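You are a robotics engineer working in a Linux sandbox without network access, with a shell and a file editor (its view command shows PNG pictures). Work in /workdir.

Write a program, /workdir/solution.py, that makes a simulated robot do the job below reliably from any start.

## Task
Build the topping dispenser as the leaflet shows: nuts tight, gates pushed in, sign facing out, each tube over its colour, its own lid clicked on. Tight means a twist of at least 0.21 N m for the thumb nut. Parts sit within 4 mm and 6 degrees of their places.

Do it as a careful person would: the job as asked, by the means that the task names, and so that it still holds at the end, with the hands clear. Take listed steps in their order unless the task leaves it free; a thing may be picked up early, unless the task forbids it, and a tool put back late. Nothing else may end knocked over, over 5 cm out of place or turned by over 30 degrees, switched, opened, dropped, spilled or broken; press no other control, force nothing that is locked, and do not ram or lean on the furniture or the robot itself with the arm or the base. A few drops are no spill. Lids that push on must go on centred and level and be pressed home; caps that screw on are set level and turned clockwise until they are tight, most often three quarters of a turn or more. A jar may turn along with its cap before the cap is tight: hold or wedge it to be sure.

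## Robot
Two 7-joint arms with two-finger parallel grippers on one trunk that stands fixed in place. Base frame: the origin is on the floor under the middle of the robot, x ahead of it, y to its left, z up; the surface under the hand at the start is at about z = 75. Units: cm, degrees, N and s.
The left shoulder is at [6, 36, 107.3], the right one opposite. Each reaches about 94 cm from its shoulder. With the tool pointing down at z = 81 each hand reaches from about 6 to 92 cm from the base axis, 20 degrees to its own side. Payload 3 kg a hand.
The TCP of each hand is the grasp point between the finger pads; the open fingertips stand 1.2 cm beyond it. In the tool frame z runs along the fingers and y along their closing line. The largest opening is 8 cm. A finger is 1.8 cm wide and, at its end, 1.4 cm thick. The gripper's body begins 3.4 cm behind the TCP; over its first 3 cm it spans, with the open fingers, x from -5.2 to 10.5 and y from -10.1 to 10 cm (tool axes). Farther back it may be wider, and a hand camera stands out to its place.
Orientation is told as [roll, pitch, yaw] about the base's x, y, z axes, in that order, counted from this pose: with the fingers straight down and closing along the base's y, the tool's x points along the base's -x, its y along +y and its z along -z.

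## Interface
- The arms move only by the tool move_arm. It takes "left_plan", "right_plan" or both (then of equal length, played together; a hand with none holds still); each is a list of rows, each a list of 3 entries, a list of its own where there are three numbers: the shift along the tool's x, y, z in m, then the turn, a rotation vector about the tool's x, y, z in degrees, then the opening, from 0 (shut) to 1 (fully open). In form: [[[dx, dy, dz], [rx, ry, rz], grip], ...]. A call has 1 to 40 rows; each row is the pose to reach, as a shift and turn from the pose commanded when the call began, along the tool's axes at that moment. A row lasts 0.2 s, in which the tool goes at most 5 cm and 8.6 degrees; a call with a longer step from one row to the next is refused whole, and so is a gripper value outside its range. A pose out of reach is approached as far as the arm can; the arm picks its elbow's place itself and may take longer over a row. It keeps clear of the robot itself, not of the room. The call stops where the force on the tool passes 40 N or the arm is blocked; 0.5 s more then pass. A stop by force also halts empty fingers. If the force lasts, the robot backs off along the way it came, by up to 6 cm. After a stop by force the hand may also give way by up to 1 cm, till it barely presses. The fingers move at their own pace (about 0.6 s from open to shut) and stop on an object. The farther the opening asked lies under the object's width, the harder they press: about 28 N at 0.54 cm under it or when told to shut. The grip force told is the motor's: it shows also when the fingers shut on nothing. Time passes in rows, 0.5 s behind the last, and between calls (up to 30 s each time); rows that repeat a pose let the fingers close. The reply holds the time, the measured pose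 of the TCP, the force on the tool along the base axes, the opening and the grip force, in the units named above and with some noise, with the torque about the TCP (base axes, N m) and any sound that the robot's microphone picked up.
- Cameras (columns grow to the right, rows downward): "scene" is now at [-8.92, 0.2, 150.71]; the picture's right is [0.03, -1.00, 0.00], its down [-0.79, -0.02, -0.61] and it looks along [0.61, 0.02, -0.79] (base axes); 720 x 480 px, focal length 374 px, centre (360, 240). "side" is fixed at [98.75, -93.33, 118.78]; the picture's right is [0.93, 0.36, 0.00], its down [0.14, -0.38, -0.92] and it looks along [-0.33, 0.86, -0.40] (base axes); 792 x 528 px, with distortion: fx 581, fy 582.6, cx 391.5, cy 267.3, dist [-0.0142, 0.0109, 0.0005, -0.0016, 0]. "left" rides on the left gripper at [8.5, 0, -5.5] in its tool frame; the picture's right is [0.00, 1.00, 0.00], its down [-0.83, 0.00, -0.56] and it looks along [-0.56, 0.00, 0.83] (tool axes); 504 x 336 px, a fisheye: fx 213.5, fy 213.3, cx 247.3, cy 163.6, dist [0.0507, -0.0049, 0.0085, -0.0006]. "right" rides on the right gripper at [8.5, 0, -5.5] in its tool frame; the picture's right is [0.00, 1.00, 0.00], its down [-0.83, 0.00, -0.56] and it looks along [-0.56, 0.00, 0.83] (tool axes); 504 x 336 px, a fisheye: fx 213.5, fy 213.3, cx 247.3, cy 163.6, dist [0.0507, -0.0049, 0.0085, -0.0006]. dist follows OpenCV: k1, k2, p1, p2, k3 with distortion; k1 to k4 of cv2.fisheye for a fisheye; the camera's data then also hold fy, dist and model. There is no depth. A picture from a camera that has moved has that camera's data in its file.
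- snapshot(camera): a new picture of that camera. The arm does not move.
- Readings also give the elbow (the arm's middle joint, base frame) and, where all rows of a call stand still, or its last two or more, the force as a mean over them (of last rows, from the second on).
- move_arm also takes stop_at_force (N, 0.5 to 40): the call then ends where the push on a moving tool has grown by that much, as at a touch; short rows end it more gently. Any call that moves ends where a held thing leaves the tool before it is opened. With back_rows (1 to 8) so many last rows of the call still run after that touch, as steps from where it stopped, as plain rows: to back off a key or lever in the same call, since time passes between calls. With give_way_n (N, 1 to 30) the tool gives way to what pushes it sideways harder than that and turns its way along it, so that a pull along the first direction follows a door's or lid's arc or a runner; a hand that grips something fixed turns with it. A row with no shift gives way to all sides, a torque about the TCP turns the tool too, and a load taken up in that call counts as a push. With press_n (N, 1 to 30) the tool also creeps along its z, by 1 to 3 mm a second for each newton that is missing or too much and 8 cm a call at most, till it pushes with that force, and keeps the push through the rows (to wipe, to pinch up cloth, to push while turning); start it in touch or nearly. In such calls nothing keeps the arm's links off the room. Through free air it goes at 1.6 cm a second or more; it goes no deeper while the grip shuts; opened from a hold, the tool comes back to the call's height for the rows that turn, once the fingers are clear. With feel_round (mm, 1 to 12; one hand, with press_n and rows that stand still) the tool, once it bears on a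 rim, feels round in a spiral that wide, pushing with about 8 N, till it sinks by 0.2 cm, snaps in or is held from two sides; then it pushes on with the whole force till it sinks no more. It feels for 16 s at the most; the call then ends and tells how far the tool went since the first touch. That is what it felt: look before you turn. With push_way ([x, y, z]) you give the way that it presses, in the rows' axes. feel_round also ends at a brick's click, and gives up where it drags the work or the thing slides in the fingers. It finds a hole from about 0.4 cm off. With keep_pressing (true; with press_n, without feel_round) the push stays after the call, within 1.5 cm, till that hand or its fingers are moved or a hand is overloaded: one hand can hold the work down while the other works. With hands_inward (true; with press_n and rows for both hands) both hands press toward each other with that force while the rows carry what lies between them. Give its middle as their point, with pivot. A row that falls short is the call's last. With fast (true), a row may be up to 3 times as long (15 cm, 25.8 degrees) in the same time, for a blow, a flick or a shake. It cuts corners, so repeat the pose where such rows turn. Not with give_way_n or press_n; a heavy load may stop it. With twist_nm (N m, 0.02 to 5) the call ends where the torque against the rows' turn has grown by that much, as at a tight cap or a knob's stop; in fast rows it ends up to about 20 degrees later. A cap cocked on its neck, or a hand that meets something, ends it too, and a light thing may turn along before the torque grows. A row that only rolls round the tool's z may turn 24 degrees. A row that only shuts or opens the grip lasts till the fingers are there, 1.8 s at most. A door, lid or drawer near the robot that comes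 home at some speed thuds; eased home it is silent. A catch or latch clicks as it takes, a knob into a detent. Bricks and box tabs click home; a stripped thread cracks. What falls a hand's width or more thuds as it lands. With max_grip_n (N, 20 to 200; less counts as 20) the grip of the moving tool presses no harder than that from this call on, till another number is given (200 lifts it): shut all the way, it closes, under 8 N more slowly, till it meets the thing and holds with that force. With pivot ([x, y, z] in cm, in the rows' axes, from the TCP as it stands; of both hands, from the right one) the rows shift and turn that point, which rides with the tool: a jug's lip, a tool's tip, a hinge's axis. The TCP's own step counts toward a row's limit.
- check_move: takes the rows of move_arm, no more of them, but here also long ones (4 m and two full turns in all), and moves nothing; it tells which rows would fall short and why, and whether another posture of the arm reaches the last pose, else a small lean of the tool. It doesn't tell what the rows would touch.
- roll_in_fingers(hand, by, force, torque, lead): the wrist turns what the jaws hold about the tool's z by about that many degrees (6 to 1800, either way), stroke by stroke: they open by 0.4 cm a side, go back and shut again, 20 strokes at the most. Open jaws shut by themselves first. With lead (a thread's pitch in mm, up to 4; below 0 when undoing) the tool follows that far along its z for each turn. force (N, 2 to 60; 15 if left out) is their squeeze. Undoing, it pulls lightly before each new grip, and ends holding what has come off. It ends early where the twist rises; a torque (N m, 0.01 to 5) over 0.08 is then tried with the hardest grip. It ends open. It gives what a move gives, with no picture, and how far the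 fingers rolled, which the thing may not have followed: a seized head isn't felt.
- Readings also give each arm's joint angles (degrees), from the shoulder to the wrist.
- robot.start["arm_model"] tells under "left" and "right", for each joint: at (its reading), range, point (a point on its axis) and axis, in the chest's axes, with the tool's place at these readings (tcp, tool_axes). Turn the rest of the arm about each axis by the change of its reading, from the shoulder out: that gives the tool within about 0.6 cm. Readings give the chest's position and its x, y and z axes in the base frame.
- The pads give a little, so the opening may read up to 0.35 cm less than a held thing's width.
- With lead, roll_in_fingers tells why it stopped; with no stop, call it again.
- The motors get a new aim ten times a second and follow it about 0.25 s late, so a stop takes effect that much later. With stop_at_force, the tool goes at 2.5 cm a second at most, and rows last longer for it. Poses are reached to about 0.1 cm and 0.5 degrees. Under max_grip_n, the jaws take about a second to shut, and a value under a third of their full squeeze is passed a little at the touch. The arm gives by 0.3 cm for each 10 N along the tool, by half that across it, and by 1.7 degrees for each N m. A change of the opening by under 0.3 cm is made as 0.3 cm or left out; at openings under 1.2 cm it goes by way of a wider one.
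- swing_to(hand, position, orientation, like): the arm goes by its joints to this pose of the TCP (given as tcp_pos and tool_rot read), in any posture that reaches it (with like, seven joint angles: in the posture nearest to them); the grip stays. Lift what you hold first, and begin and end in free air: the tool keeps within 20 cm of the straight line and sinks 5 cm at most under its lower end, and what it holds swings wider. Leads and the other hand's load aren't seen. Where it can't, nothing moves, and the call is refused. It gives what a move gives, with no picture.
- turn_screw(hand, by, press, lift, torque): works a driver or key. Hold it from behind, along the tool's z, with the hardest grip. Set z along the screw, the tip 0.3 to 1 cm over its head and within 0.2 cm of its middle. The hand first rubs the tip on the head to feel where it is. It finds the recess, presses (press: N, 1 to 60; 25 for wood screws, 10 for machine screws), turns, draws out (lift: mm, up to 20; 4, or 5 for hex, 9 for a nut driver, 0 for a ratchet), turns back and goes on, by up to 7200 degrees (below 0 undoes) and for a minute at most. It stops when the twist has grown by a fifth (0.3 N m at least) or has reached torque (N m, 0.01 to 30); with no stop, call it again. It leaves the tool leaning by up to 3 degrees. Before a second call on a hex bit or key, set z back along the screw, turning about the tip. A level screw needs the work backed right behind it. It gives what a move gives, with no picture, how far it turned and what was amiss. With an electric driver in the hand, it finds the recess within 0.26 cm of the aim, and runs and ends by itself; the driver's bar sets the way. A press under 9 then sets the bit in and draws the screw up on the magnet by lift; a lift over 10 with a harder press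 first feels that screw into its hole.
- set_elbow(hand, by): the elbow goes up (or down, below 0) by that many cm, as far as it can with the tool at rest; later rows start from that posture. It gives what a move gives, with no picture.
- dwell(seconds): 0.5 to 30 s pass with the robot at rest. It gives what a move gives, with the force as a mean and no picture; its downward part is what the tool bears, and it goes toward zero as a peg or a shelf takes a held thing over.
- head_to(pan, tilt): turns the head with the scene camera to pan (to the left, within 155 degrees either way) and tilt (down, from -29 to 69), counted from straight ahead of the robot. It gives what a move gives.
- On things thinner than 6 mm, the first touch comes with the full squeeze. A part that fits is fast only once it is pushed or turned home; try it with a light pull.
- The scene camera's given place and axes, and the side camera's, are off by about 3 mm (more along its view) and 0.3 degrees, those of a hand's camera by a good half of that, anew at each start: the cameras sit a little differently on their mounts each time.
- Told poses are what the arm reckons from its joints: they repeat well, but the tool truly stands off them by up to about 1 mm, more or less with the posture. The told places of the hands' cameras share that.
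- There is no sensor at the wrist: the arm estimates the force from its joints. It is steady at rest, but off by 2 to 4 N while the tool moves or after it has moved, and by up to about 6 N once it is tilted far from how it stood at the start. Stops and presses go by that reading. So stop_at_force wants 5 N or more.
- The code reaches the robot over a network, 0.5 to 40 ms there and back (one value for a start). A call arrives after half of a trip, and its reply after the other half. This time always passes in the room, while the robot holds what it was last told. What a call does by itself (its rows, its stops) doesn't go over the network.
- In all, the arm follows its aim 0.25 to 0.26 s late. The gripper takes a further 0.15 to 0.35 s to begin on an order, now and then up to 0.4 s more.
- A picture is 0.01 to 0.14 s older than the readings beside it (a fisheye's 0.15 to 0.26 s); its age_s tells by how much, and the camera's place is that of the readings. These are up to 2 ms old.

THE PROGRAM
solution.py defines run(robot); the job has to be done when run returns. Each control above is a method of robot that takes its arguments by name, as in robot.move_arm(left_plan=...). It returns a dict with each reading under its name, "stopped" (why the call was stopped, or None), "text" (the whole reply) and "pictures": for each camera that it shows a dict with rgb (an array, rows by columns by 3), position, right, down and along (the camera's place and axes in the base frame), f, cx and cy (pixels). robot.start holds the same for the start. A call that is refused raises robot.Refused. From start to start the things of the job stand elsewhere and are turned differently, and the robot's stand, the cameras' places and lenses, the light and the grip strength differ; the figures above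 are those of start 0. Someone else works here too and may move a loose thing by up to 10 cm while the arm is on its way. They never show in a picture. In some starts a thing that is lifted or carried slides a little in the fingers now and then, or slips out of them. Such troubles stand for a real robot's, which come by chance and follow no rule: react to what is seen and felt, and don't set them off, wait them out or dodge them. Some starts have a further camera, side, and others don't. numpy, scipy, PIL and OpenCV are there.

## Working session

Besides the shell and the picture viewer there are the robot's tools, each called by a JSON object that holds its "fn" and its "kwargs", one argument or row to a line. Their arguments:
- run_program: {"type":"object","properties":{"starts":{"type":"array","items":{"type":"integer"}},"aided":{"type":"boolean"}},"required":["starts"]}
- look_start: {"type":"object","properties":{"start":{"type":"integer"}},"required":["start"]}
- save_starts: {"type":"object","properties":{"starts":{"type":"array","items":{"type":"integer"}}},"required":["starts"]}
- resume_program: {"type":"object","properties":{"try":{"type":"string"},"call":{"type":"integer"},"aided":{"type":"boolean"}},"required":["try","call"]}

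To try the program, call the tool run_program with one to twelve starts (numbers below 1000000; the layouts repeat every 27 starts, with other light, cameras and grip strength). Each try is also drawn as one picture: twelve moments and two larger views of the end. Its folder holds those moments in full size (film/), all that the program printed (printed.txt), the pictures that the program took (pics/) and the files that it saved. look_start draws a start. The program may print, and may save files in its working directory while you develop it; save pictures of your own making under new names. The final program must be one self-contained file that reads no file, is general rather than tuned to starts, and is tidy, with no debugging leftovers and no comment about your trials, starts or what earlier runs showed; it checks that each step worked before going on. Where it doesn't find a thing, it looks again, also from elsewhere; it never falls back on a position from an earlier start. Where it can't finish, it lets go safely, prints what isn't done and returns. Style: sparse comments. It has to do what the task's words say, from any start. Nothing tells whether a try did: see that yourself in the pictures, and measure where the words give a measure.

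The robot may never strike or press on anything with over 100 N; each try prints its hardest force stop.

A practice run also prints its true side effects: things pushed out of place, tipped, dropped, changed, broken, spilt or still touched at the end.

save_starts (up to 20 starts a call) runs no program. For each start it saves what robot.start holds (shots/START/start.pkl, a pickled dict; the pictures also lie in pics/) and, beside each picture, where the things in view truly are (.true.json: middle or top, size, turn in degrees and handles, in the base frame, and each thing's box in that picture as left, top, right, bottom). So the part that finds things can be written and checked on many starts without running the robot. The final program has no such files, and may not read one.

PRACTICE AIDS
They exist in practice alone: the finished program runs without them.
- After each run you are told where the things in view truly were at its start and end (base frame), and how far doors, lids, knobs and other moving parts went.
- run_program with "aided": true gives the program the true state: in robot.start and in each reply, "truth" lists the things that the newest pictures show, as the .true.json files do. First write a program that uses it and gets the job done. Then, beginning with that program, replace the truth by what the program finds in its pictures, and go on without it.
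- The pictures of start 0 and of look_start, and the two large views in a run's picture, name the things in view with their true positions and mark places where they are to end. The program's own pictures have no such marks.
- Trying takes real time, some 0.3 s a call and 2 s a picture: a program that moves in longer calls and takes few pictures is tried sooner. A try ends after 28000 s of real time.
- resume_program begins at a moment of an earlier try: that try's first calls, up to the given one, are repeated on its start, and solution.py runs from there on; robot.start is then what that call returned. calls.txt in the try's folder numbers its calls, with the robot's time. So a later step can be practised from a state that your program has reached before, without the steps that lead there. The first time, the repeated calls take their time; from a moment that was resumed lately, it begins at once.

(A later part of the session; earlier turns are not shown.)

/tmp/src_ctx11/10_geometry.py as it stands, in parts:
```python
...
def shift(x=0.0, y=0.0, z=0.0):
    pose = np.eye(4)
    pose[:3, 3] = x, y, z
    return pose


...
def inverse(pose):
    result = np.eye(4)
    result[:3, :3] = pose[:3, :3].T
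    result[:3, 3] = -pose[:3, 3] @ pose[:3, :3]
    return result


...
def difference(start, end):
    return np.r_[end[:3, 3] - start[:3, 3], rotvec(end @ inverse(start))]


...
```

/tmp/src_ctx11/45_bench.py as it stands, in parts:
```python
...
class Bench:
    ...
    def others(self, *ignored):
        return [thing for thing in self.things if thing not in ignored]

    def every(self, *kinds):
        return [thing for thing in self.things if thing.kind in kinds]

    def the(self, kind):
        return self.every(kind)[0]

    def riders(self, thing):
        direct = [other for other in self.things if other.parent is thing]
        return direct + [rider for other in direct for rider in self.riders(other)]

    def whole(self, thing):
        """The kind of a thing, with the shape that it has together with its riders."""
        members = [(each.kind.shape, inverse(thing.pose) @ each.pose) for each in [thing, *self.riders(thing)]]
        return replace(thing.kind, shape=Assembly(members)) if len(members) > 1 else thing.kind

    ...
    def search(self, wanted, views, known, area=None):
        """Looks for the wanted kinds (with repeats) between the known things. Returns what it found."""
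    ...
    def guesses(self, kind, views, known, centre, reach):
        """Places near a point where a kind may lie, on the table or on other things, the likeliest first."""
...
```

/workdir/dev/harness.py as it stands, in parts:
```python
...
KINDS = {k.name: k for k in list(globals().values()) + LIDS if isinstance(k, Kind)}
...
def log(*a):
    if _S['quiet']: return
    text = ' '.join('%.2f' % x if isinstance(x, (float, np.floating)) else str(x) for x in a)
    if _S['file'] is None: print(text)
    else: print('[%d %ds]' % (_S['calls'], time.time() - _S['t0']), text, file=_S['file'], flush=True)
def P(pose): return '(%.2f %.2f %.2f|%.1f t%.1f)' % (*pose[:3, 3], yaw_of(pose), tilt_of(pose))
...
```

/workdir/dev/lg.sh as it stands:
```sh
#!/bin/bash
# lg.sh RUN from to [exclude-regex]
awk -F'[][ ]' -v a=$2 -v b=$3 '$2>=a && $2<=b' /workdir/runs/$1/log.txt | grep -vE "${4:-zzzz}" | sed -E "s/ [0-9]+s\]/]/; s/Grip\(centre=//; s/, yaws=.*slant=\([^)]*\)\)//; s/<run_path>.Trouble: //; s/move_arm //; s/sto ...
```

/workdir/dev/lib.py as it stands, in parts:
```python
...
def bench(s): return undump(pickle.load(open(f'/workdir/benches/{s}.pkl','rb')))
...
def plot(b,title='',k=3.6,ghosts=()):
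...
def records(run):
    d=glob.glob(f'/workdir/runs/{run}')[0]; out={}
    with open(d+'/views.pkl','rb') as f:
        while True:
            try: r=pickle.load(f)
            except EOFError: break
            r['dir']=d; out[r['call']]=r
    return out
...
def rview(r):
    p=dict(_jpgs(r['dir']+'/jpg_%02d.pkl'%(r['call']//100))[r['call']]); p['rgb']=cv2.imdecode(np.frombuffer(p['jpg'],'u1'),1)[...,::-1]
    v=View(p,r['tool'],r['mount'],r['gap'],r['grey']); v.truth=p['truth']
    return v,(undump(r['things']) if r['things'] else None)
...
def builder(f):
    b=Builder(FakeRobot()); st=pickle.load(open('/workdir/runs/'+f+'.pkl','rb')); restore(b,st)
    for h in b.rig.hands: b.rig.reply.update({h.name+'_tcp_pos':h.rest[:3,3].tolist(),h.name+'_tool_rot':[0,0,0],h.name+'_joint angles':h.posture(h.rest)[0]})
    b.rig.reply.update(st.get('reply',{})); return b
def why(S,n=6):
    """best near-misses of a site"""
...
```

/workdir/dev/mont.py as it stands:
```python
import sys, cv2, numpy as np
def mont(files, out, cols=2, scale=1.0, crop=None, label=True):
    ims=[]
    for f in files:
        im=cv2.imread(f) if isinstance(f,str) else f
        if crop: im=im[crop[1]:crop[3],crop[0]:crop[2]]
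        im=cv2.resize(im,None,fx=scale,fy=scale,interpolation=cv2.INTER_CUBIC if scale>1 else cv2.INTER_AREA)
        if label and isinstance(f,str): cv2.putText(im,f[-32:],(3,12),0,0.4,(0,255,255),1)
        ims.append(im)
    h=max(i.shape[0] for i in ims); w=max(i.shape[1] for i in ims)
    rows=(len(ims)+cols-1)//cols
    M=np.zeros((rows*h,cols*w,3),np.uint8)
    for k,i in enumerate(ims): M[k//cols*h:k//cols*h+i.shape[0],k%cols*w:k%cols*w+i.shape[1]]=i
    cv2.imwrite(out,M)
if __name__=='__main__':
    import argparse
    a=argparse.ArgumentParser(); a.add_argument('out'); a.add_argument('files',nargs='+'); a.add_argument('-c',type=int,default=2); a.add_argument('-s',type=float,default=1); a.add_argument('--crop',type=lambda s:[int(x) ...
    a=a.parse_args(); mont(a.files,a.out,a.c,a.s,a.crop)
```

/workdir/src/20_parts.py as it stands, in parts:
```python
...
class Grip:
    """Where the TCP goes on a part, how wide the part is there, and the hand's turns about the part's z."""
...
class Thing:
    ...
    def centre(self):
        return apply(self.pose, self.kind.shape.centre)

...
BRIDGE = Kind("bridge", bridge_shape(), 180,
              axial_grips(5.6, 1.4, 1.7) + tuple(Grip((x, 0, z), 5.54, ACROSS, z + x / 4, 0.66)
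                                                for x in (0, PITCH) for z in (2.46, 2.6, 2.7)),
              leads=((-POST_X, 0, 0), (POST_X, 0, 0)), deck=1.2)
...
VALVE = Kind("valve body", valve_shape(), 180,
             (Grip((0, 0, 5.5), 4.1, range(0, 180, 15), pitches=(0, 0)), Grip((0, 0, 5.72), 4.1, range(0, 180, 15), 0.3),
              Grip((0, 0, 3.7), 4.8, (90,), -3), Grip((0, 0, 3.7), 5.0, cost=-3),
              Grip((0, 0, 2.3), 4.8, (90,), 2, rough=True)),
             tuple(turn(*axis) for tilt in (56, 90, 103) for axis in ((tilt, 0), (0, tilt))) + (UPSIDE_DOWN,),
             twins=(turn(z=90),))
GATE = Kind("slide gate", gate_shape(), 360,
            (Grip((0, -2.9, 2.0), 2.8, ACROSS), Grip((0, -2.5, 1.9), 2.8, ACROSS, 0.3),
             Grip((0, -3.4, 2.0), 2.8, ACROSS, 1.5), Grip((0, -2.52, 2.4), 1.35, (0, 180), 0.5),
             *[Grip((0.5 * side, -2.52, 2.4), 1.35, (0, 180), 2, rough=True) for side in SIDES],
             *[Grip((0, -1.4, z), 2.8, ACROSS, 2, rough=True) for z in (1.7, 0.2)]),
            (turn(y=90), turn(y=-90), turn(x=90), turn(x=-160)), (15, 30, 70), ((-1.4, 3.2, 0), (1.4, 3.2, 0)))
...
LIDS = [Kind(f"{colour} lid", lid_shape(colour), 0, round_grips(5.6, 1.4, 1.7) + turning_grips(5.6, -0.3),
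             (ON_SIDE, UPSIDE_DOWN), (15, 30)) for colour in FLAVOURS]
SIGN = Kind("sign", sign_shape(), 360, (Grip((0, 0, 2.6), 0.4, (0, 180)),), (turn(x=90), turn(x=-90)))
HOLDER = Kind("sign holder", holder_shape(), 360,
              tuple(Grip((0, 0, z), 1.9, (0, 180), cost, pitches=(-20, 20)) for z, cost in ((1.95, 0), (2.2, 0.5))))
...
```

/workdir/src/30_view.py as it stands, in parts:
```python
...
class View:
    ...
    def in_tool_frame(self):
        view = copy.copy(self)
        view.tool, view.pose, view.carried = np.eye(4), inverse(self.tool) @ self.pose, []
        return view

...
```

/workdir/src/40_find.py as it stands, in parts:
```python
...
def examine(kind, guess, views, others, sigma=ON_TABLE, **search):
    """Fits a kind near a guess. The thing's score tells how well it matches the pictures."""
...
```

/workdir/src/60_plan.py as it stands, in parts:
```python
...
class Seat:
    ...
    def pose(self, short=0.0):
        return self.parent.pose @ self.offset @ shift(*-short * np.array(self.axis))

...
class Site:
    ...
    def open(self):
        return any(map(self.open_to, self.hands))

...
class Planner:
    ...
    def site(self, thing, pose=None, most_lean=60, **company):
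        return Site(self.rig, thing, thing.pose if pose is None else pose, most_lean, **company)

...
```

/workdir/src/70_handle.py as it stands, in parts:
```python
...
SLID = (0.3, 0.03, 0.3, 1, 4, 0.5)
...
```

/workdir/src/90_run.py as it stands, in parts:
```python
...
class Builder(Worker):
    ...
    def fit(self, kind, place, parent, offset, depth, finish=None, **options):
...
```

```bash
cd /workdir && for a in "110 352 385" "120 612 640" "115 176 222"; do set -- $a; echo "== $1"; W=190 dev/lg.sh 037_start$1 $2 $3 "snapshot|swing_to|searched|max_grip|shove|stop: 25"; done; sed -n '/^class Matches/,$p' src/30_view.py
```

```text
== 110
[352] touched 0.06
[352] STEP 9 valve body
[352] take valve body (74.64 35.58 75.00|75.0 t0.0) left (0, 0, 3.7), width=5.0 lean 0 -1.87
[355] refit valve body (72.85 22.93 77.40|9.7 t90.0) [ 0.08 0.17 0. -0. -0. -0.64] 0.69
[355] refit slide gate (80.56 26.99 75.00|-101.2 t0.0) [0.06 0.03 0. 0. 0. 0.51] 0.45
[355] refit valve body (74.85 35.99 75.00|75.3 t0.0) [0.21 0.41 0. 0. 0. 0.28] 0.19
[361] refit valve body (72.82 22.91 77.40|10.3 t90.0) [-0.03 -0.02 0. -0. 0. 0.56] 0.66
[361] refit slide gate (80.53 27.00 75.00|-101.5 t0.0) [-0.03 0.01 0. 0. 0. -0.35] 0.52
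[361] TROUBLE there is no way to take the valve body
[370] refit stand (64.75 0.16 75.00|90.6 t0.0) [-0. 0.02 0. 0. 0. -0.06] 0.51
[370] refit bridge (63.99 0.14 84.40|90.6 t0.0) [ 0.01 -0.02 0. 0. 0. 0.05] 0.58
[370] take valve body (46.30 43.49 75.00|92.6 t0.0) left (0, 0, 5.72), width=4.1 lean 10 3.67
[372] refit tube (43.22 51.43 75.00|0.0 t0.0) [ 0.05 -0.12 0. 0. 0. 0.03] 0.58
[372] refit valve body (46.29 43.52 75.00|92.1 t0.0) [-0.01 0.04 0. 0. 0. -0.48] 0.60
[374] refit tube (43.16 51.39 75.00|0.1 t0.0) [-0.06 -0.05 0. 0. 0. 0.02] 0.54
[374] refit valve body (46.30 43.51 75.00|92.3 t0.0) [ 0.01 -0.02 0. 0. 0. 0.21] 0.62
[377] {stop: 6} left [46.34, 43.53, 80.68] F [0.0, -2.0, 2.1] gap 5.70 
[379] gripped 4.00 18.6 [ 0.3 -1.6 2.3] [ 0.05 0.01 -0.03 0.2 -0.04 0.31]
[383] hold [0. 0.01] 0.63 gap 4.00
[383] refit bridge (63.96 0.20 84.40|90.6 t0.0) [-0.02 0.06 0. 0. 0. -0.01] 0.68
[385] hold [0. 0.] 0.59 gap 4.00
[385] refit bridge (63.96 0.15 84.40|90.5 t0.0) [-0.01 -0.05 0. 0. 0. -0.08] 0.64
== 120
[612] {stop: 25} left [68.13, 14.87, 88.16] F [12.7, -1.5, 2.1] gap 2.79 
[613] {stop: 25} left [67.71, 15.01, 88.11] F [13.5, -1.4, 1.9] gap 2.79 
[614] {stop: 25} left [67.18, 15.06, 88.12] F [11.6, -1.4, 1.4] gap 2.79 
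[615] {stop: 25} left [67.08, 15.09, 88.3] F [19.2, -3.1, 3.9] gap 2.79 
[619] refit valve body (63.26 15.70 83.40|80.7 t0.0) [ 0.02 -0. 0. 0. 0. 0.28] 0.58
[619] sticks out [ 0. -0.07 0. 0. 0. 0.04] 0.28
[621] seated [-0.17 0.06 0.21 0.86 5.3 -0.14] 0.35
[621] STEP 15 tube
[621] take tube (77.97 60.42 75.00|0.0 t0.0) left (0, 0, 7.4), width=5.0 lean 10 1.14
[621] TROUBLE the right hand has no free way
[625] TROUBLE the right hand has no free way
[637] refit stand (62.86 8.07 75.00|81.2 t0.0) [ 0.03 -0.01 0. 0. 0. 0.16] 0.40
[637] refit bridge (62.06 8.17 84.40|80.7 t0.0) [-0.03 0.01 0. 0. 0. -0.2 ] 0.39
[637] take tube (77.97 60.42 75.00|0.0 t0.0) left (0, 0, 7.4), width=5.0 lean 10 1.14
[640] refit tube (77.96 60.48 75.00|0.0 t0.0) [-0.01 0.07 0. 0. 0. 0. ] 0.58
== 115
[177] take thumb nut (38.97 -16.68 74.96|0.1 t0.4) left (0, 0, 1.6), width=2.95 lean 20 3.93
[181] refit thumb nut (38.91 -16.71 74.96|0.1 t0.4) [-0.06 -0.03 0. -0. -0. -0.01] 0.66
[183] refit thumb nut (38.91 -16.70 74.96|0.1 t0.4) [-0. 0.01 0. 0. 0. -0.01] 0.70
[186] {stop: 6} left [38.93, -16.73, 76.53] F [0.9, 0.5, 0.7] gap 4.60 
[189] gripped 2.88 18.9 [0.6 0.9 0. ] [ 0.03 -0.03 0.03 0.22 -0.11 0.04]
[191] {} left [38.3, 2.87, 78.99] F [0.4, 1.7, 0.9] gap 1.03 stopped in row 9 (left hand): the held thing left the tool; the commanded pose is now the measured one
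[191] TROUBLE the thumb nut has slipped
[200] refit stand (63.23 -21.13 75.00|-87.5 t0.0) [0.04 0.04 0. 0. 0. 0.01] 0.63
[208] stand (63.23 -21.13 75.00|-87.5 t0.0) [(towed, -1, (60.33 -24.88 75.00|-76.5 t0.0)), (swung, 1, (48.00 6.00 75.00|120.0 t0.0))] [thumb nut]
[208] take thumb nut (38.64 -2.94 75.00|0.0 t0.0) left (0, 0, 1.6), width=2.95 lean 20 3.20
[210] refit thumb nut (38.62 -2.98 75.00|0.0 t0.0) [-0.02 -0.04 0. 0. 0. 0. ] 0.67
[212] refit thumb nut (38.63 -2.99 75.00|0.0 t0.0) [ 0.01 -0.01 0. 0. 0. 0. ] 0.71
[215] {stop: 6} left [38.63, -2.99, 76.7] F [-0.2, 1.2, 2.0] gap 4.55 
[217] gripped 2.94 18.9 [-0.6 0.4 2.5] [-0.02 -0.03 -0.02 0.34 -0.06 -0.01]
[219] {} left [38.15, 10.85, 79.01] F [1.1, 0.3, 1.1] gap 2.35 stopped in row 8 (left hand): the held thing left the tool; the commanded pose is now the measured one
[219] TROUBLE the thumb nut has slipped
class Matches:
    """The image edges that lie near the visible edges of a shape."""

    def __init__(self, view, shape, pose, reach, blockers=()):
        edges = PADS.lines[0] if shape is PADS else shape.outline(apply(inverse(pose), view.eye))
        points = apply(pose, edges[:, :3])
        pixels = view.project(points)
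        along = view.project(apply(pose, edges[:, :3] + 0.02 * edges[:, 3:6])) - pixels
        length = np.linalg.norm(along, axis=1) + 1e-9
        keep = view.covers(pixels, reach + 2)
        keep &= length > 0.3 * 0.02 * view.focal[0] / np.linalg.norm(points - view.eye, axis=1)
        if shape is not PADS:
            keep[keep] = view.unhidden(points[keep], blockers)
        self.view, self.edges, self.pixels = view, edges[keep], pixels[keep]
        along = along[keep] / length[keep, None]
        self.normals = along[:, ::-1] * [1, -1]
        self.weight = np.minimum(1, length[keep] / 0.02 * shape.step / 4)
        self.offsets = self.gains = self.merits = np.zeros((0, 2 + reach // 3))
        if keep.any():
            self._scan(along, reach)

    def _scan(self, along, reach):
        steps = np.arange(-reach - 1, reach + 1.01, 0.5)
        grid = self.pixels[:, None] + steps[:, None] * self.normals[:, None]
        profile = np.mean([cv2.remap(self.view.rgb, (grid + side * along[:, None]).astype(np.float32), None,
                                     cv2.INTER_CUBIC) for side in (-1.2, 0, 1.2)], axis=0)
        slope = np.sqrt(((profile[:, 2:] - profile[:, :-2]) ** 2).mean(2))
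        left, mid, right = slope[:, :-2], slope[:, 1:-1], slope[:, 2:]
        peak = (mid > left) & (mid >= right)
        offsets = steps[2:-2] + np.where(peak, 0.25 * (left - right) / (left - 2 * mid + right - 1e-9), 0)
        power = np.where(peak, mid / (1.5 + 0.015 * profile[:, 2:-2].mean(2)), 0) ** 2
        gains = self.weight[:, None] * power / (power + 1 + 0.1 * cv2.dilate(power, np.ones((1, 13), np.uint8)))
        strongest = np.argsort(-power, axis=1)[:, :self.offsets.shape[1]]
        self.offsets, self.gains, self.merits = [np.take_along_axis(values, strongest, 1)
                                                 for values in (offsets, gains, gains * (power / 25) ** 0.3)]

    def across(self, pixels):
        return ((pixels - self.pixels) * self.normals).sum(1)

    def trust(self, moved=0.0, width=1.0):
        return (self.gains * np.exp(-0.5 * ((self.offsets.T - moved).T / width) ** 2)).max(1)


def settle(matches, moved, sigma, prior, widths, starts=1, scatter=1.0):
    """Robust least squares, from some starts, for the change that puts model edges on image edges.

    moved(change) gives the edge points' movements across their edges, one array for each Matches.
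    """
    free = np.flatnonzero(sigma)
    base = np.concatenate(moved(0 * sigma))
    jacobian = np.column_stack([(np.concatenate(moved(0.01 * sigma * np.eye(len(sigma))[k])) - base) / 0.01
                                for k in free])
    offsets = np.concatenate([match.offsets for match in matches]) - base[:, None]
    merits = 0.5 * np.concatenate([match.merits for match in matches])
    if starts > 1 and len(base) > 300:
        jacobian, offsets, merits = [thinned(rows, 300) for rows in (jacobian, offsets, merits * len(base) / 300)]
    centre, rows = prior[free] / sigma[free], np.arange(len(offsets))
    changes = np.random.default_rng(0).normal(0, scatter, (starts, len(free))) * np.linspace(0, 1, starts)[:, None] ** 0.5
    for width in np.repeat(widths, 3):
        misses = (offsets / width).astype(np.float32) - (changes @ jacobian.T / width).astype(np.float32)[..., None]
        pulls = merits.astype(np.float32) * np.exp(-0.5 * np.minimum(misses ** 2, 50))
        trust, target = pulls.max(2), offsets[rows, pulls.argmax(2)]
        scores = trust.sum(1) - (changes - centre) ** 2 @ np.full(len(free), 0.5)
        weighted = trust[:, None] * jacobian.T
        changes = np.linalg.solve(weighted @ jacobian + np.eye(len(free)),
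                                  weighted @ target[..., None] + centre[:, None])[..., 0]
    change = 0 * sigma
    change[free] = changes[scores.argmax()] * sigma[free]
    return change


def agreement(matches, width=1.0):
    return sum(match.trust(width=width).sum() for match in matches) / (sum(match.weight.sum() for match in matches) + 3)


def fit(shape, guess, views, sigma, blockers=(), reach=6, about=(0, 0, 0), starts=1, own_axes=False):
    """Refines a pose by its edges, turning it about one of its points. Also gives the share of the edges found."""
    pose = guess = guess @ shift(*about)
    back, axes = inverse(shift(*about)), np.kron(np.eye(2), guess[:3, :3] if own_axes else np.eye(3))
    rounds = (reach, [3, 2, 1.2][:2 + (starts > 1)], starts, 1), (6, [1.8, 1.2, 0.9], 1 + starts // 6, 0.2), (4, [1, 0.7], 1, 0)
    for search, *options in rounds:
        matches = [Matches(view, shape, pose @ back, search, blockers) for view in views]

        def moved(change):
            return [match.across(match.view.project(apply(nudged(pose, axes @ change) @ back, match.edges[:, :3])))
                    for match in matches]

        pose = nudged(pose, axes @ settle(matches, moved, np.array(sigma, float), difference(pose, guess) @ axes, *options))
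    return pose @ back, agreement([Matches(view, shape, pose @ back, 4, blockers) for view in views])


def align_with_fingertips(views):
    """Shifts the camera of some open-handed views so that the fingertips appear where they are."""
    matches = [Matches(view.in_tool_frame(), PADS, np.eye(4), 16) for view in views]

    def trust(error):
        return sum(match.trust(match.across(match.view.project(match.edges[:, :3] + error)), 1.2).sum()
                   for match in matches)

    marks = spread(-0.6, 0.6, 0.06)
    error = np.array(max(itertools.product((-0.2, 0, 0.2), marks, marks), key=trust))
    for view in views:
        view.remount(shift(*-error @ matches[0].view.pose[:3, :3]))


def calibrate(cameras, things):
    """Corrects cameras, each a list of open-handed views, so that they agree on the things and the fingertips."""
    sigma = np.array([[0.1, 0.1, 0.15, 0.2, 0.2, 0.2]] * len(cameras) + [[0.2, 0.2, 0, 0, 0, 1]] * len(things))
    for widths in ([2.5, 1.8], [1.4, 1], [0.8]):
        sightings = []
        for c, views in enumerate(cameras):
            sightings += [(c, c, Matches(view, PADS, view.tool, 5)) for view in views[:6]]
            for t, thing in enumerate(things, len(cameras)):
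                blockers = [(other.kind.shape, other.pose) for other in things if other is not thing]
                sightings += [(c, t, Matches(view, thing.kind.shape, thing.pose, 5, blockers)) for view in views
                              if np.linalg.norm(view.eye - thing.centre) < 50 and tilt_of(thing.pose) < 1
                              and thing.kind.shape.radius < 19]

        def moved(change):
            changes, result = change.reshape(-1, 6), []
            for c, t, match in sightings:
                pixels = match.pixels
                if changes[[c, t]].any():
                    place = match.view.tool if t == c else nudged(things[t - len(cameras)].pose, changes[t])
                    camera = match.view.pose @ nudged(np.eye(4), changes[c])
                    pixels = match.view.pixels(apply(inverse(camera) @ place, match.edges[:, :3]))
                result.append(match.across(pixels))
            return result

        best = settle([match for _, _, match in sightings], moved, sigma.ravel(), 0 * sigma.ravel(), widths)
        for views, change in zip(cameras, best.reshape(-1, 6)):
            for view in views:
                view.remount(nudged(np.eye(4), change))
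        for thing, change in zip(things, best.reshape(-1, 6)[len(cameras):]):
            thing.pose = nudged(thing.pose, change)
```

```bash
cd /workdir && W=150 dev/lg.sh 037_start116 100 260 "snapshot|swing_to|max_grip" | grep -E "bridge" | head -8; W=150 dev/lg.sh 037_start115 979 1012 "snapshot|swing_to|max_grip" | grep -E "green|grip"; W=200 dev/lg.sh 037_start113 380 2000 "snapshot|swing_to|max_grip" | grep -B12 -m1 TROUBLE; cat dev/scores.py
```

```text
[191] STEP 6 bridge
[191] take bridge (49.68 7.73 75.00|86.6 t0.0) left (0, 0, 2.6), width=5.54 lean 10 3.64
[196] refit bridge (48.04 8.18 75.00|86.7 t0.0) [-1.64 0.45 0. 0. 0. 0.15] 0.35
[196] take bridge (48.04 8.18 75.00|86.7 t0.0) left (0, 0, 2.7), width=5.54 lean 15 4.68
[199] refit bridge (48.07 8.82 75.00|86.7 t0.0) [ 0.03 0.65 0. 0. 0. -0.04] 0.40
[201] refit bridge (48.12 8.87 75.00|86.6 t0.0) [ 0.05 0.04 0. 0. 0. -0.02] 0.44
[204] TROUBLE the fingers met something over the bridge
[218] take bridge (48.12 8.87 75.00|86.6 t0.0) right (0, 0, 2.7), width=5.54 lean 15 5.55
[979] STEP 20 green lid
[979] take green lid (87.47 -1.39 75.00|0.0 t0.0) left (1.8666666666666665, 0, 1.7), width=5.5 lean 38 16.84
[983] refit green lid (87.57 -1.38 75.00|-0.0 t0.0) [ 0.1 0.01 0. 0. 0. -0. ] 0.68
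[985] refit green lid (87.66 -1.38 75.00|-0.0 t0.0) [ 0.08 0.01 0. 0. 0. -0.01] 0.70
[991] gripped 0.00 19.6 [0.3 2.8 0. ] [-0.05 -0.03 0.03 0.1 0.17 -0.09]
[992] TROUBLE the green lid wasnt gripped well
[1005] take green lid (87.66 -1.38 75.00|-0.0 t0.0) left (1.8666666666666665, 0, 1.7), width=5.5 lean 38 17.11
[1011] refit green lid (88.29 -2.22 75.00|-0.0 t0.0) [ 0.64 -0.85 0. 0. 0. 0. ] 0.30
[1011] TROUBLE there is no way to take the green lid
[470] touched 0.07
[470] STEP 9 valve body
[470] take valve body (48.01 8.97 75.00|176.5 t0.0) left (0, 0, 3.7), width=5.0 lean 15 -0.94
[473] refit valve body (48.02 8.98 75.00|176.6 t0.0) [0.01 0.01 0. 0. 0. 0.07] 0.68
[475] refit valve body (48.03 8.98 75.00|176.5 t0.0) [ 0.01 0. 0. 0. 0. -0.07] 0.68
[478] {stop: 6} left [48.03, 8.96, 78.68] F [1.0, 0.2, 1.8] gap 6.60 
[480] gripped 5.00 20.3 [-0.1 0.4 -0.1] [ 0.01 -0.01 -0.02 0.02 0.4 0.01]
[484] hold [-0.32 -0.03] 0.20 gap 4.05
[484] refit bridge (60.69 4.33 84.40|83.9 t0.0) [-0.04 0.03 0. 0. 0. -0.03] 0.62
[486] hold [-0. -0.01] 0.32 gap 4.05
[486] refit bridge (60.71 4.36 84.40|83.9 t0.0) [0.02 0.03 0. 0. 0. 0. ] 0.62
[488] {} left [60.06, -3.54, 90.97] F [-2.6, 1.6, 3.1] gap 4.01 stops so far: 1, the hardest at 40 N | stopped in row 1 (left hand): the force on the tool passed its limit at 40 N (the readings are fr
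[488] TROUBLE a move was stopped: stopped in row 1 (left hand): the force on the tool passed its limit at 40 N (the readings are from after the stop); the commanded pose is now the measured one
import re,sys,glob,collections,numpy as np
S=collections.defaultdict(list)
for f in sum([glob.glob(f'/workdir/runs/{p}*/log.txt') for p in sys.argv[1:]],[]):
    cur=None
    for l in open(f):
        m=re.search(r'\]  take (.*?) \(([-\d.]+) ([-\d.]+)',l)
        if m: cur=m[1]; name=cur; xy=np.array([float(m[2]),float(m[3])])
        if 'gripped' in l: cur=None
        m=re.search(r'refit (.*?) \(([-\d.]+) ([-\d.]+).* ([\d.]+)$',l)
        if m and cur==m[1] and np.hypot(*(xy-[float(m[2]),float(m[3])]))<3: S['take '+cur].append(float(m[4]))
        elif m and not cur and 'name' in dir(): S['other '+m[1]].append(float(m[4]))
        if ' seated ' in l: S['seated '+name].append(float(l.split()[-1]))
        if 'sticks out' in l: S['sticks'].append(float(l.split()[-1]))
for k,v in sorted(S.items()): print('%-22s %3d'%(k,len(v)),sorted(v)[:6],'med %.2f'%np.median(v))
```

```bash
cd /workdir && python dev/scores.py 037 | grep -E "^take|seated|sticks"; cat > /tmp/t1.py <<'E'
exec(open('/workdir/dev/lib.py').read())
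def test(run,call,kind,near):
    R=records(run); v,b=rview(R[call]); t=min(b.every(kind),key=lambda t:np.linalg.norm(t.centre[:2]-near))
    known=b.others(t); t0=time.time()
    s=examine(kind,t.pose,[v],known,reach=15,starts=100)
    g=b.guesses(kind,[v],known,t.centre,kind.shape.radius+11)
    print(run,call,kind.name,P(s.pose),'%.2f'%s.score,'|',[(P(x.pose),round(float(x.score),2)) for x in g[:2]],'%.1fs'%(time.time()-t0))
for c in (196,199,201): test('037_start116',c,BRIDGE,(48,8))
test('037_start115',1011,LIDS[2],(88,-2))
for c in (644,646,648): test('037_start112',c,GATE,(46,-20))
test('037_start112',1290,HOLDER,(66,1))
test('037_start110',355,VALVE,(74.6,35.6))
E
python /tmp/t1.py
```

```text
seated bridge           11 [0.6, 0.6, 0.66, 0.68, 0.69, 0.71] med 0.71
seated brown lid        10 [0.44, 0.58, 0.6, 0.6, 0.61, 0.61] med 0.61
seated crumb tray       13 [0.53, 0.53, 0.55, 0.55, 0.55, 0.59] med 0.61
seated cup              36 [0.56, 0.58, 0.59, 0.59, 0.6, 0.6] med 0.64
seated green lid         9 [0.6, 0.63, 0.66, 0.7, 0.71, 0.72] med 0.71
seated pink lid         10 [0.43, 0.58, 0.65, 0.65, 0.66, 0.69] med 0.68
seated sign holder       9 [0.6, 0.65, 0.67, 0.7, 0.7, 0.7] med 0.70
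seated slide gate       30 [0.35, 0.38, 0.41, 0.42, 0.43, 0.44] med 0.56
seated thumb nut        22 [0.54, 0.61, 0.61, 0.62, 0.62, 0.62] med 0.65
seated tube             30 [0.54, 0.55, 0.55, 0.56, 0.56, 0.59] med 0.61
seated valve body       30 [0.51, 0.53, 0.56, 0.56, 0.56, 0.56] med 0.62
sticks                  40 [0.27, 0.28, 0.34, 0.43, 0.44, 0.45] med 0.54
take bridge             45 [0.35, 0.35, 0.35, 0.36, 0.37, 0.4] med 0.56
take brown lid          31 [0.02, 0.11, 0.12, 0.22, 0.36, 0.43] med 0.55
take crumb tray         38 [0.38, 0.52, 0.53, 0.53, 0.54, 0.54] med 0.61
take cup                88 [0.12, 0.13, 0.49, 0.52, 0.53, 0.54] med 0.67
take green lid          23 [0.3, 0.51, 0.56, 0.57, 0.6, 0.63] med 0.66
take pink lid           22 [0.6, 0.62, 0.63, 0.63, 0.63, 0.63] med 0.65
take sign holder        40 [0.38, 0.39, 0.42, 0.42, 0.42, 0.42] med 0.50
take slide gate        115 [0.01, 0.03, 0.31, 0.34, 0.39, 0.41] med 0.62
take thumb nut          66 [0.0, 0.53, 0.54, 0.57, 0.58, 0.58] med 0.67
take tube               68 [0.43, 0.44, 0.46, 0.46, 0.47, 0.47] med 0.55
take valve body         76 [0.19, 0.45, 0.45, 0.53, 0.53, 0.54] med 0.63
037_start116 196 bridge (48.08 8.78 75.00|86.7 t0.0) 0.37 | [('(48.16 10.36 75.00|86.7 t0.0)', 0.5), ('(48.38 14.04 75.00|86.7 t0.0)', 0.35)] 0.4s
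037_start116 199 bridge (48.07 8.84 75.00|86.7 t0.0) 0.41 | [('(48.16 10.38 75.00|86.7 t0.0)', 0.54), ('(48.39 14.22 75.00|86.7 t0.0)', 0.39)] 0.4s
037_start116 201 bridge (48.12 8.85 75.00|86.6 t0.0) 0.44 | [('(48.21 10.32 75.00|86.6 t0.0)', 0.55), ('(48.42 13.93 75.00|86.7 t0.0)', 0.44)] 0.4s
037_start115 1011 green lid (88.33 -2.27 75.00|-0.0 t0.0) 0.31 | [('(89.57 -2.78 75.00|-0.0 t0.0)', 0.72), ('(89.57 -2.78 76.37|-0.0 t180.0)', 0.3)] 0.4s
037_start112 644 slide gate (46.19 -20.20 75.00|107.4 t0.0) 0.39 | [('(44.92 -20.60 75.00|107.6 t0.0)', 0.75), ('(44.39 -19.30 76.39|107.2 t90.0)', 0.57)] 1.9s
037_start112 646 slide gate (46.19 -20.18 75.00|107.6 t0.0) 0.34 | [('(44.92 -20.58 75.00|107.5 t0.0)', 0.74), ('(44.95 -20.57 76.74|-72.3 t160.0)', 0.47)] 1.8s
037_start112 648 slide gate (46.18 -20.18 75.00|107.6 t0.0) 0.31 | [('(44.36 -19.59 76.39|108.4 t90.0)', 0.4), ('(44.98 -20.57 75.00|-72.0 t0.0)', 0.38)] 1.6s
037_start112 1290 sign holder (66.65 1.28 75.00|99.1 t0.0) 0.50 | [('(66.07 1.17 75.00|-80.9 t0.0)', 0.56), ('(55.06 6.47 75.00|108.3 t0.0)', 0.0)] 0.7s
037_start110 355 valve body (74.80 35.39 75.00|165.0 t0.0) 0.18 | [('(73.83 41.88 77.40|71.7 t90.0)', 0.55), ('(75.83 48.16 78.34|-107.0 t103.0)', 0.52)] 2.8s
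```

```bash
cd /workdir && nproc; cat > dev/rivals.py <<'E'
exec(open('/workdir/dev/lib.py').read())
import re
for run in sys.argv[1:]:
    R=records(run); cur=None; n=0
    for l in open(f'/workdir/runs/{run}/log.txt'):
        m=re.search(r'\]  take (.*?) \(([-\d.]+) ([-\d.]+)',l)
        if m: cur=m[1]; xy=np.array([float(m[2]),float(m[3])])
        if 'gripped' in l or 'searched' in l or 'TROUBLE' in l: cur=None
        m=re.search(r'^\[(\d+) .*refit (.*?) \(([-\d.]+) ([-\d.]+).* ([\d.]+)$',l)
        if m and cur==m[2] and np.hypot(*(xy-[float(m[3]),float(m[4])]))<3 and 0.25<float(m[5])<0.53 and int(m[1]) in R:
            v,b=rview(R[int(m[1])]); kind=KINDS[cur]; t=min(b.every(kind),key=lambda t:np.linalg.norm(t.pose[:2,3]-xy))
            if kind is HOLDER and np.linalg.norm(b.the(SIGN).centre-t.centre)<3: b.the(SIGN).parent=t
            g=b.guesses(b.whole(t),[v],b.others(t,*b.riders(t)),t.centre,kind.shape.radius+11); n+=1
            g=[x for x in g if np.linalg.norm(x.centre-t.centre)>0.5]
            if g and g[0].score>float(m[5])-0.03: print(run,m[1],cur,P(t.pose),m[5],'|',P(g[0].pose),'%.2f'%g[0].score,flush=True)
    print(run,n)
E
ls runs | grep 037_ | xargs -P 4 -n 1 python dev/rivals.py
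```

```text
2
037_start112 39 sign holder (68.45 9.89 75.00|85.5 t0.0) 0.45 | (68.45 9.89 75.00|85.5 t0.0) 0.45
037_start112 41 sign holder (68.44 9.91 75.00|85.6 t0.0) 0.48 | (68.44 9.91 75.00|85.6 t0.0) 0.49
037_start113 1
037_start112 644 slide gate (46.20 -20.20 75.00|107.2 t0.0) 0.39 | (44.92 -20.60 75.00|107.6 t0.0) 0.75
037_start114 789 sign holder (62.34 -25.68 75.00|95.3 t0.0) 0.42 | (62.34 -25.68 75.00|95.3 t0.0) 0.42
037_start114 791 sign holder (62.35 -25.67 75.00|95.3 t0.0) 0.46 | (62.35 -25.70 75.00|95.3 t0.0) 0.45
037_start114 5
037_start112 646 slide gate (46.20 -20.20 75.00|107.2 t0.0) 0.34 | (44.92 -20.58 75.00|107.5 t0.0) 0.74
037_start110 751 tube (55.94 54.16 75.00|0.0 t0.0) 0.47 | (60.37 36.43 80.20|179.5 t90.0) 0.45
037_start110 891 sign holder (74.31 -29.58 75.00|61.7 t0.0) 0.42 | (74.66 -28.92 75.00|61.7 t0.0) 0.40
037_start110 893 sign holder (74.34 -29.55 75.00|61.8 t0.0) 0.48 | (74.34 -29.55 75.00|61.8 t0.0) 0.48
037_start110 8
037_start115 1011 green lid (88.29 -2.22 75.00|-0.0 t0.0) 0.30 | (89.57 -2.78 75.00|-0.0 t0.0) 0.72
037_start115 5
037_start112 648 slide gate (46.18 -20.19 75.00|107.5 t0.0) 0.31 | (44.36 -19.59 76.39|108.4 t90.0) 0.40
037_start116 196 bridge (48.04 8.18 75.00|86.7 t0.0) 0.35 | (48.16 10.36 75.00|86.7 t0.0) 0.50
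037_start116 199 bridge (48.07 8.82 75.00|86.7 t0.0) 0.40 | (48.16 10.38 75.00|86.7 t0.0) 0.54
037_start112 1068 sign holder (36.32 -9.50 75.00|-59.7 t0.0) 0.43 | (36.32 -9.51 75.00|-59.7 t0.0) 0.43
037_start116 201 bridge (48.12 8.87 75.00|86.6 t0.0) 0.44 | (48.21 10.32 75.00|86.6 t0.0) 0.55
037_start112 1070 sign holder (36.33 -9.51 75.00|-59.8 t0.0) 0.42 | (36.33 -9.51 75.00|-59.8 t0.0) 0.42
037_start116 223 bridge (48.06 8.80 75.00|86.7 t0.0) 0.43 | (48.15 10.38 75.00|86.7 t0.0) 0.55
037_start111 789 sign holder (61.78 -24.58 75.00|108.2 t0.0) 0.42 | (61.78 -24.58 75.00|108.2 t0.0) 0.42
037_start112 1290 sign holder (66.65 1.28 75.00|99.1 t0.0) 0.49 | (66.07 1.17 75.00|-80.9 t0.0) 0.56
037_start112 10
037_start116 225 bridge (48.10 8.75 75.00|86.7 t0.0) 0.45 | (48.18 10.20 75.00|86.7 t0.0) 0.53
037_start111 10
037_start117 936 sign holder (65.39 6.90 75.00|-89.3 t0.0) 0.46 | (65.43 6.88 75.00|90.7 t0.0) 0.45
037_start116 246 bridge (48.14 8.01 75.00|86.6 t0.0) 0.36 | (48.35 11.75 75.00|86.6 t0.0) 0.53
037_start117 938 sign holder (65.41 6.93 75.00|-89.3 t0.0) 0.48 | (65.45 6.92 75.00|90.8 t0.0) 0.46
037_start116 248 bridge (48.14 8.05 75.00|86.7 t0.0) 0.43 | (48.35 11.67 75.00|86.7 t0.0) 0.62
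037_start117 988 sign holder (65.93 6.73 75.00|89.8 t0.0) 0.50 | (65.31 6.76 75.00|89.2 t0.0) 0.55
037_start117 7
037_start116 270 bridge (48.11 8.04 75.00|86.7 t0.0) 0.35 | (48.33 11.80 75.00|86.7 t0.0) 0.53
037_start116 272 bridge (48.07 8.06 75.00|86.8 t0.0) 0.40 | (48.28 11.68 75.00|86.8 t0.0) 0.54
037_start116 293 bridge (48.10 7.95 75.00|86.6 t0.0) 0.35 | (48.33 11.79 75.00|86.6 t0.0) 0.53
037_start116 295 bridge (48.07 8.09 75.00|86.7 t0.0) 0.40 | (48.28 11.72 75.00|86.7 t0.0) 0.55
037_start116 317 bridge (48.11 8.04 75.00|86.9 t0.0) 0.37 | (48.32 11.83 75.00|86.9 t0.0) 0.55
037_start116 319 bridge (48.15 8.17 75.00|86.7 t0.0) 0.41 | (48.35 11.79 75.00|86.7 t0.0) 0.57
037_start116 14
037_start118 839 sign holder (65.24 -22.92 75.00|97.7 t0.0) 0.44 | (65.24 -22.93 75.00|97.7 t0.0) 0.44
037_start118 6
037_start119 795 sign holder (67.98 -28.41 75.00|117.4 t0.0) 0.46 | (68.00 -28.42 75.00|-62.6 t0.0) 0.44
037_start119 797 sign holder (67.96 -28.38 75.00|117.3 t0.0) 0.46 | (67.96 -28.38 75.00|117.3 t0.0) 0.46
037_start120 820 sign holder (55.93 -20.72 75.00|85.0 t0.0) 0.44 | (55.93 -20.73 75.00|85.0 t0.0) 0.44
037_start120 5
037_start119 8
037_start121 897 sign holder (60.14 -23.09 75.00|87.1 t0.0) 0.39 | (60.14 -23.08 75.00|87.1 t0.0) 0.39
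037_start121 899 sign holder (60.17 -23.08 75.00|87.1 t0.0) 0.38 | (60.17 -23.08 75.00|87.1 t0.0) 0.38
037_start121 955 sign holder (44.73 -29.42 75.00|89.9 t0.0) 0.50 | (45.34 -29.33 75.00|89.7 t0.0) 0.55
037_start121 7
```

```bash
cd /workdir && cat > dev/holds.py <<'E'
exec(open('/workdir/dev/lib.py').read())
import re
for run in sys.argv[1:]:
    R=records(run); cur=None; n=0; t0=time.time()
    for l in open(f'/workdir/runs/{run}/log.txt'):
        m=re.search(r'\]  take (.*?) \(([-\d.]+) ([-\d.]+)',l)
        if m: cur=m[1]
        m=re.search(r'^\[(\d+) .* hold \[.*?\] ([-\d.]+)',l)
        if m and int(m[1]) in R and float(m[2])<0.5:
            v,b=rview(R[int(m[1])]); kind=KINDS[cur]; t=min(b.every(kind),key=lambda t:np.linalg.norm(t.centre-v.tool[:3,3])); n+=1
            hold=inverse(v.tool)@t.pose; v.carried=[]; tv=v.in_tool_frame(); out=[]
            for d in (0.8,1.6,2.4):
                g=shift(*-d*v.tool[2,:3])@hold
                h,s=fit(kind.shape,g,[tv],SLID,(),24,inverse(g)[:3,3],288); out.append((s,d,difference(hold,h)))
            s,d,df=max(out,key=lambda o:o[0])
            if s>float(m[2])+0.05 and np.abs(df[:3]).max()>0.3: print(run,m[1],cur,m[2],'|',d,df,'%.2f'%s,flush=True)
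    print(run,n,'%.1f'%((time.time()-t0)/max(n,1)))
E
ls runs | grep 037_ | xargs -P 2 -n 1 python dev/holds.py
```

```text
037_start110 738 tube 0.40 | 1.6 [ 0.04 -0.    1.08  0.   -1.99  0.01] 0.48
037_start110 957 sign holder 0.49 | 1.6 [-0.3   0.09  0.94 -0.51  0.86  0.27] 0.54
037_start110 8 0.3
037_start111 8 0.3
037_start113 275 cup 0.48 | 1.6 [-0.32  0.05  0.22 -0.6  -1.12 -0.04] 0.57
037_start112 7 0.2
037_start113 484 valve body 0.20 | 1.6 [ 0.82 -0.01  2.16  0.5  14.44 -0.77] 0.62
037_start113 486 valve body 0.32 | 0.8 [ 0.84 -0.01  2.13  0.47 14.31 -0.66] 0.66
037_start113 7 0.3
037_start114 857 sign holder 0.42 | 0.8 [-0.25  0.12  0.77 -0.95  0.9  -0.34] 0.55
037_start114 5 0.3
037_start115 7 0.2
037_start116 141 cup 0.47 | 0.8 [-0.34  0.03  0.19 -0.   -1.38  0.01] 0.59
037_start116 4 0.3
037_start117 755 tube 0.43 | 0.8 [-0.54  0.16 -0.03 -0.71 -2.62 -0.  ] 0.56
037_start117 4 0.2
037_start118 911 sign holder 0.48 | 0.8 [-0.22  0.12  0.45 -1.03 -3.37 -0.04] 0.56
037_start118 5 0.4
037_start119 861 sign holder 0.47 | 0.8 [-0.24 -0.1   0.44  0.98 -3.15  0.39] 0.57
037_start119 6 0.3
037_start120 673 tube 0.40 | 0.8 [-0.52  0.12  1.19 -0.89  1.11  0.05] 0.53
037_start120 6 0.2
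037_start121 746 tube 0.48 | 0.8 [-0.5  -0.2   0.17  1.06 -0.98 -0.04] 0.58
037_start121 10 0.3
```

```bash
cd /workdir && cat > /tmp/t2.py <<'E'
exec(open('/workdir/dev/lib.py').read())
b=builder('037_start115/state_20'); t=b.bench.the(LIDS[2]); t.pose=shift(87.66,-1.38,75)
for off in (0,0.6,0.9,1.2):
  for z in (1.7,2.0):
    S=b.planner.site(t); S.grips=[Grip((off,0,z),5.6)]; print(off,z); why(S,3)
cv2.imwrite('/tmp/m.png',plot(b.bench,k=6))
E
python /tmp/t2.py; grep -h -A12 -E "take (.* lid|cup|tube) .*centre=\(1\.[0-9]" runs/0[23]*/log.txt | grep -E "take|gripped" | sed -E 's/yaws.*slant=\([^)]*\)\)//' | cut -c1-150 | head -20; W=200 dev/lg.sh 037_start115 985 992
```

```text
0 1.7
green lid (87.66 -1.38 75.00|0.0 t0.0) 0 open
   left [0.  0.  1.7] y0 p52 lean52 yaw-60 slack-1.7 table-0.2
   right [0.  0.  1.7] y0 p38 lean38 yaw30 slack-0.3 leaflet-0.7 app_leaflet-1.0
   right [0.  0.  1.7] y0 p38 lean38 yaw15 slack-0.3 leaflet-0.7 app_leaflet-1.0
0 2.0
green lid (87.66 -1.38 75.00|0.0 t0.0) 0 open
   left [0. 0. 2.] y0 p52 lean52 yaw-60 slack-1.7
   right [0. 0. 2.] y0 p38 lean38 yaw15 slack-0.2 leaflet-0.7 app_leaflet-1.0
   right [0. 0. 2.] y0 p45 lean45 yaw-0 slack-0.1 bridge-0.9 app_leaflet-1.0
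0.6 1.7
green lid (87.66 -1.38 75.00|0.0 t0.0) 0 open
   left [0.6 0.  1.7] y0 p52 lean52 yaw-60 slack-1.3 table-0.2
   right [0.6 0.  1.7] y0 p38 lean38 yaw15 leaflet-0.7 app_leaflet-1.0
   left [0.6 0.  1.7] y0 p45 lean45 yaw-60 slack-1.7 slack12-0.1
0.6 2.0
green lid (87.66 -1.38 75.00|0.0 t0.0) 0 open
   left [0.6 0.  2. ] y0 p52 lean52 yaw-60 slack-1.2
   left [0.6 0.  2. ] y0 p38 lean38 yaw-30 slack-0.7 tube-0.5 app_tube-0.4
   right [0.6 0.  2. ] y0 p38 lean38 yaw15 leaflet-0.7 app_leaflet-1.0
0.9 1.7
green lid (87.66 -1.38 75.00|0.0 t0.0) 0 open
   left [0.9 0.  1.7] y0 p38 lean38 yaw-30 slack-0.5
   left [0.9 0.  1.7] y0 p52 lean52 yaw-60 slack-1.1 table-0.2
   left [0.9 0.  1.7] y0 p45 lean45 yaw-60 slack-1.4
0.9 2.0
green lid (87.66 -1.38 75.00|0.0 t0.0) 0 open
   left [0.9 0.  2. ] y0 p38 lean38 yaw-30 slack-0.4
   left [0.9 0.  2. ] y0 p52 lean52 yaw-60 slack-1.0
   left [0.9 0.  2. ] y0 p45 lean45 yaw-60 slack-1.4
1.2 1.7
green lid (87.66 -1.38 75.00|0.0 t0.0) 0 open
   left [1.2 0.  1.7] y0 p38 lean38 yaw-30 slack-0.2
   left [1.2 0.  1.7] y0 p52 lean52 yaw-60 slack-0.8 table-0.2
   left [1.2 0.  1.7] y0 p45 lean45 yaw-60 slack-1.2
1.2 2.0
green lid (87.66 -1.38 75.00|0.0 t0.0) 0 open
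   left [1.2 0.  2. ] y0 p38 lean38 yaw-30 slack-0.1
   left [1.2 0.  2. ] y0 p52 lean52 yaw-60 slack-0.8
   left [1.2 0.  2. ] y0 p45 lean45 yaw-60 slack-1.1
[865 4435s]  take brown lid (91.87 14.82 75.00|-0.0 t0.0) left Grip(centre=(1.8666666666666665, 0, 1.7), width=5.5, yaws=(0,), cost=5, play=1.6, pitch
[979 3501s]  take green lid (87.47 -1.39 75.00|0.0 t0.0) left Grip(centre=(1.8666666666666665, 0, 1.7), width=5.5,  lean 38 16.84
[991 3518s]   gripped 0.00 19.6 [0.3 2.8 0. ] [-0.05 -0.03  0.03  0.1   0.17 -0.09]
[992 3519s] TROUBLE <run_path>.Trouble: the green lid wasn't gripped well
[1005 3539s]  take green lid (87.66 -1.38 75.00|-0.0 t0.0) left Grip(centre=(1.8666666666666665, 0, 1.7), width=5.5,  lean 38 17.11
[1011 3551s] TROUBLE <run_path>.Trouble: there is no way to take the green lid
[985] refit green lid (87.66 -1.38 75.00|-0.0 t0.0) [ 0.08 0.01 0. 0. 0. -0.01] 0.70
[988] {stop: 6} left [86.06, -0.41, 76.66] F [-0.4, 2.0, 3.2] gap 7.08 
[991] gripped 0.00 19.6 [0.3 2.8 0. ] [-0.05 -0.03 0.03 0.1 0.17 -0.09]
[992] TROUBLE the green lid wasnt gripped well
```

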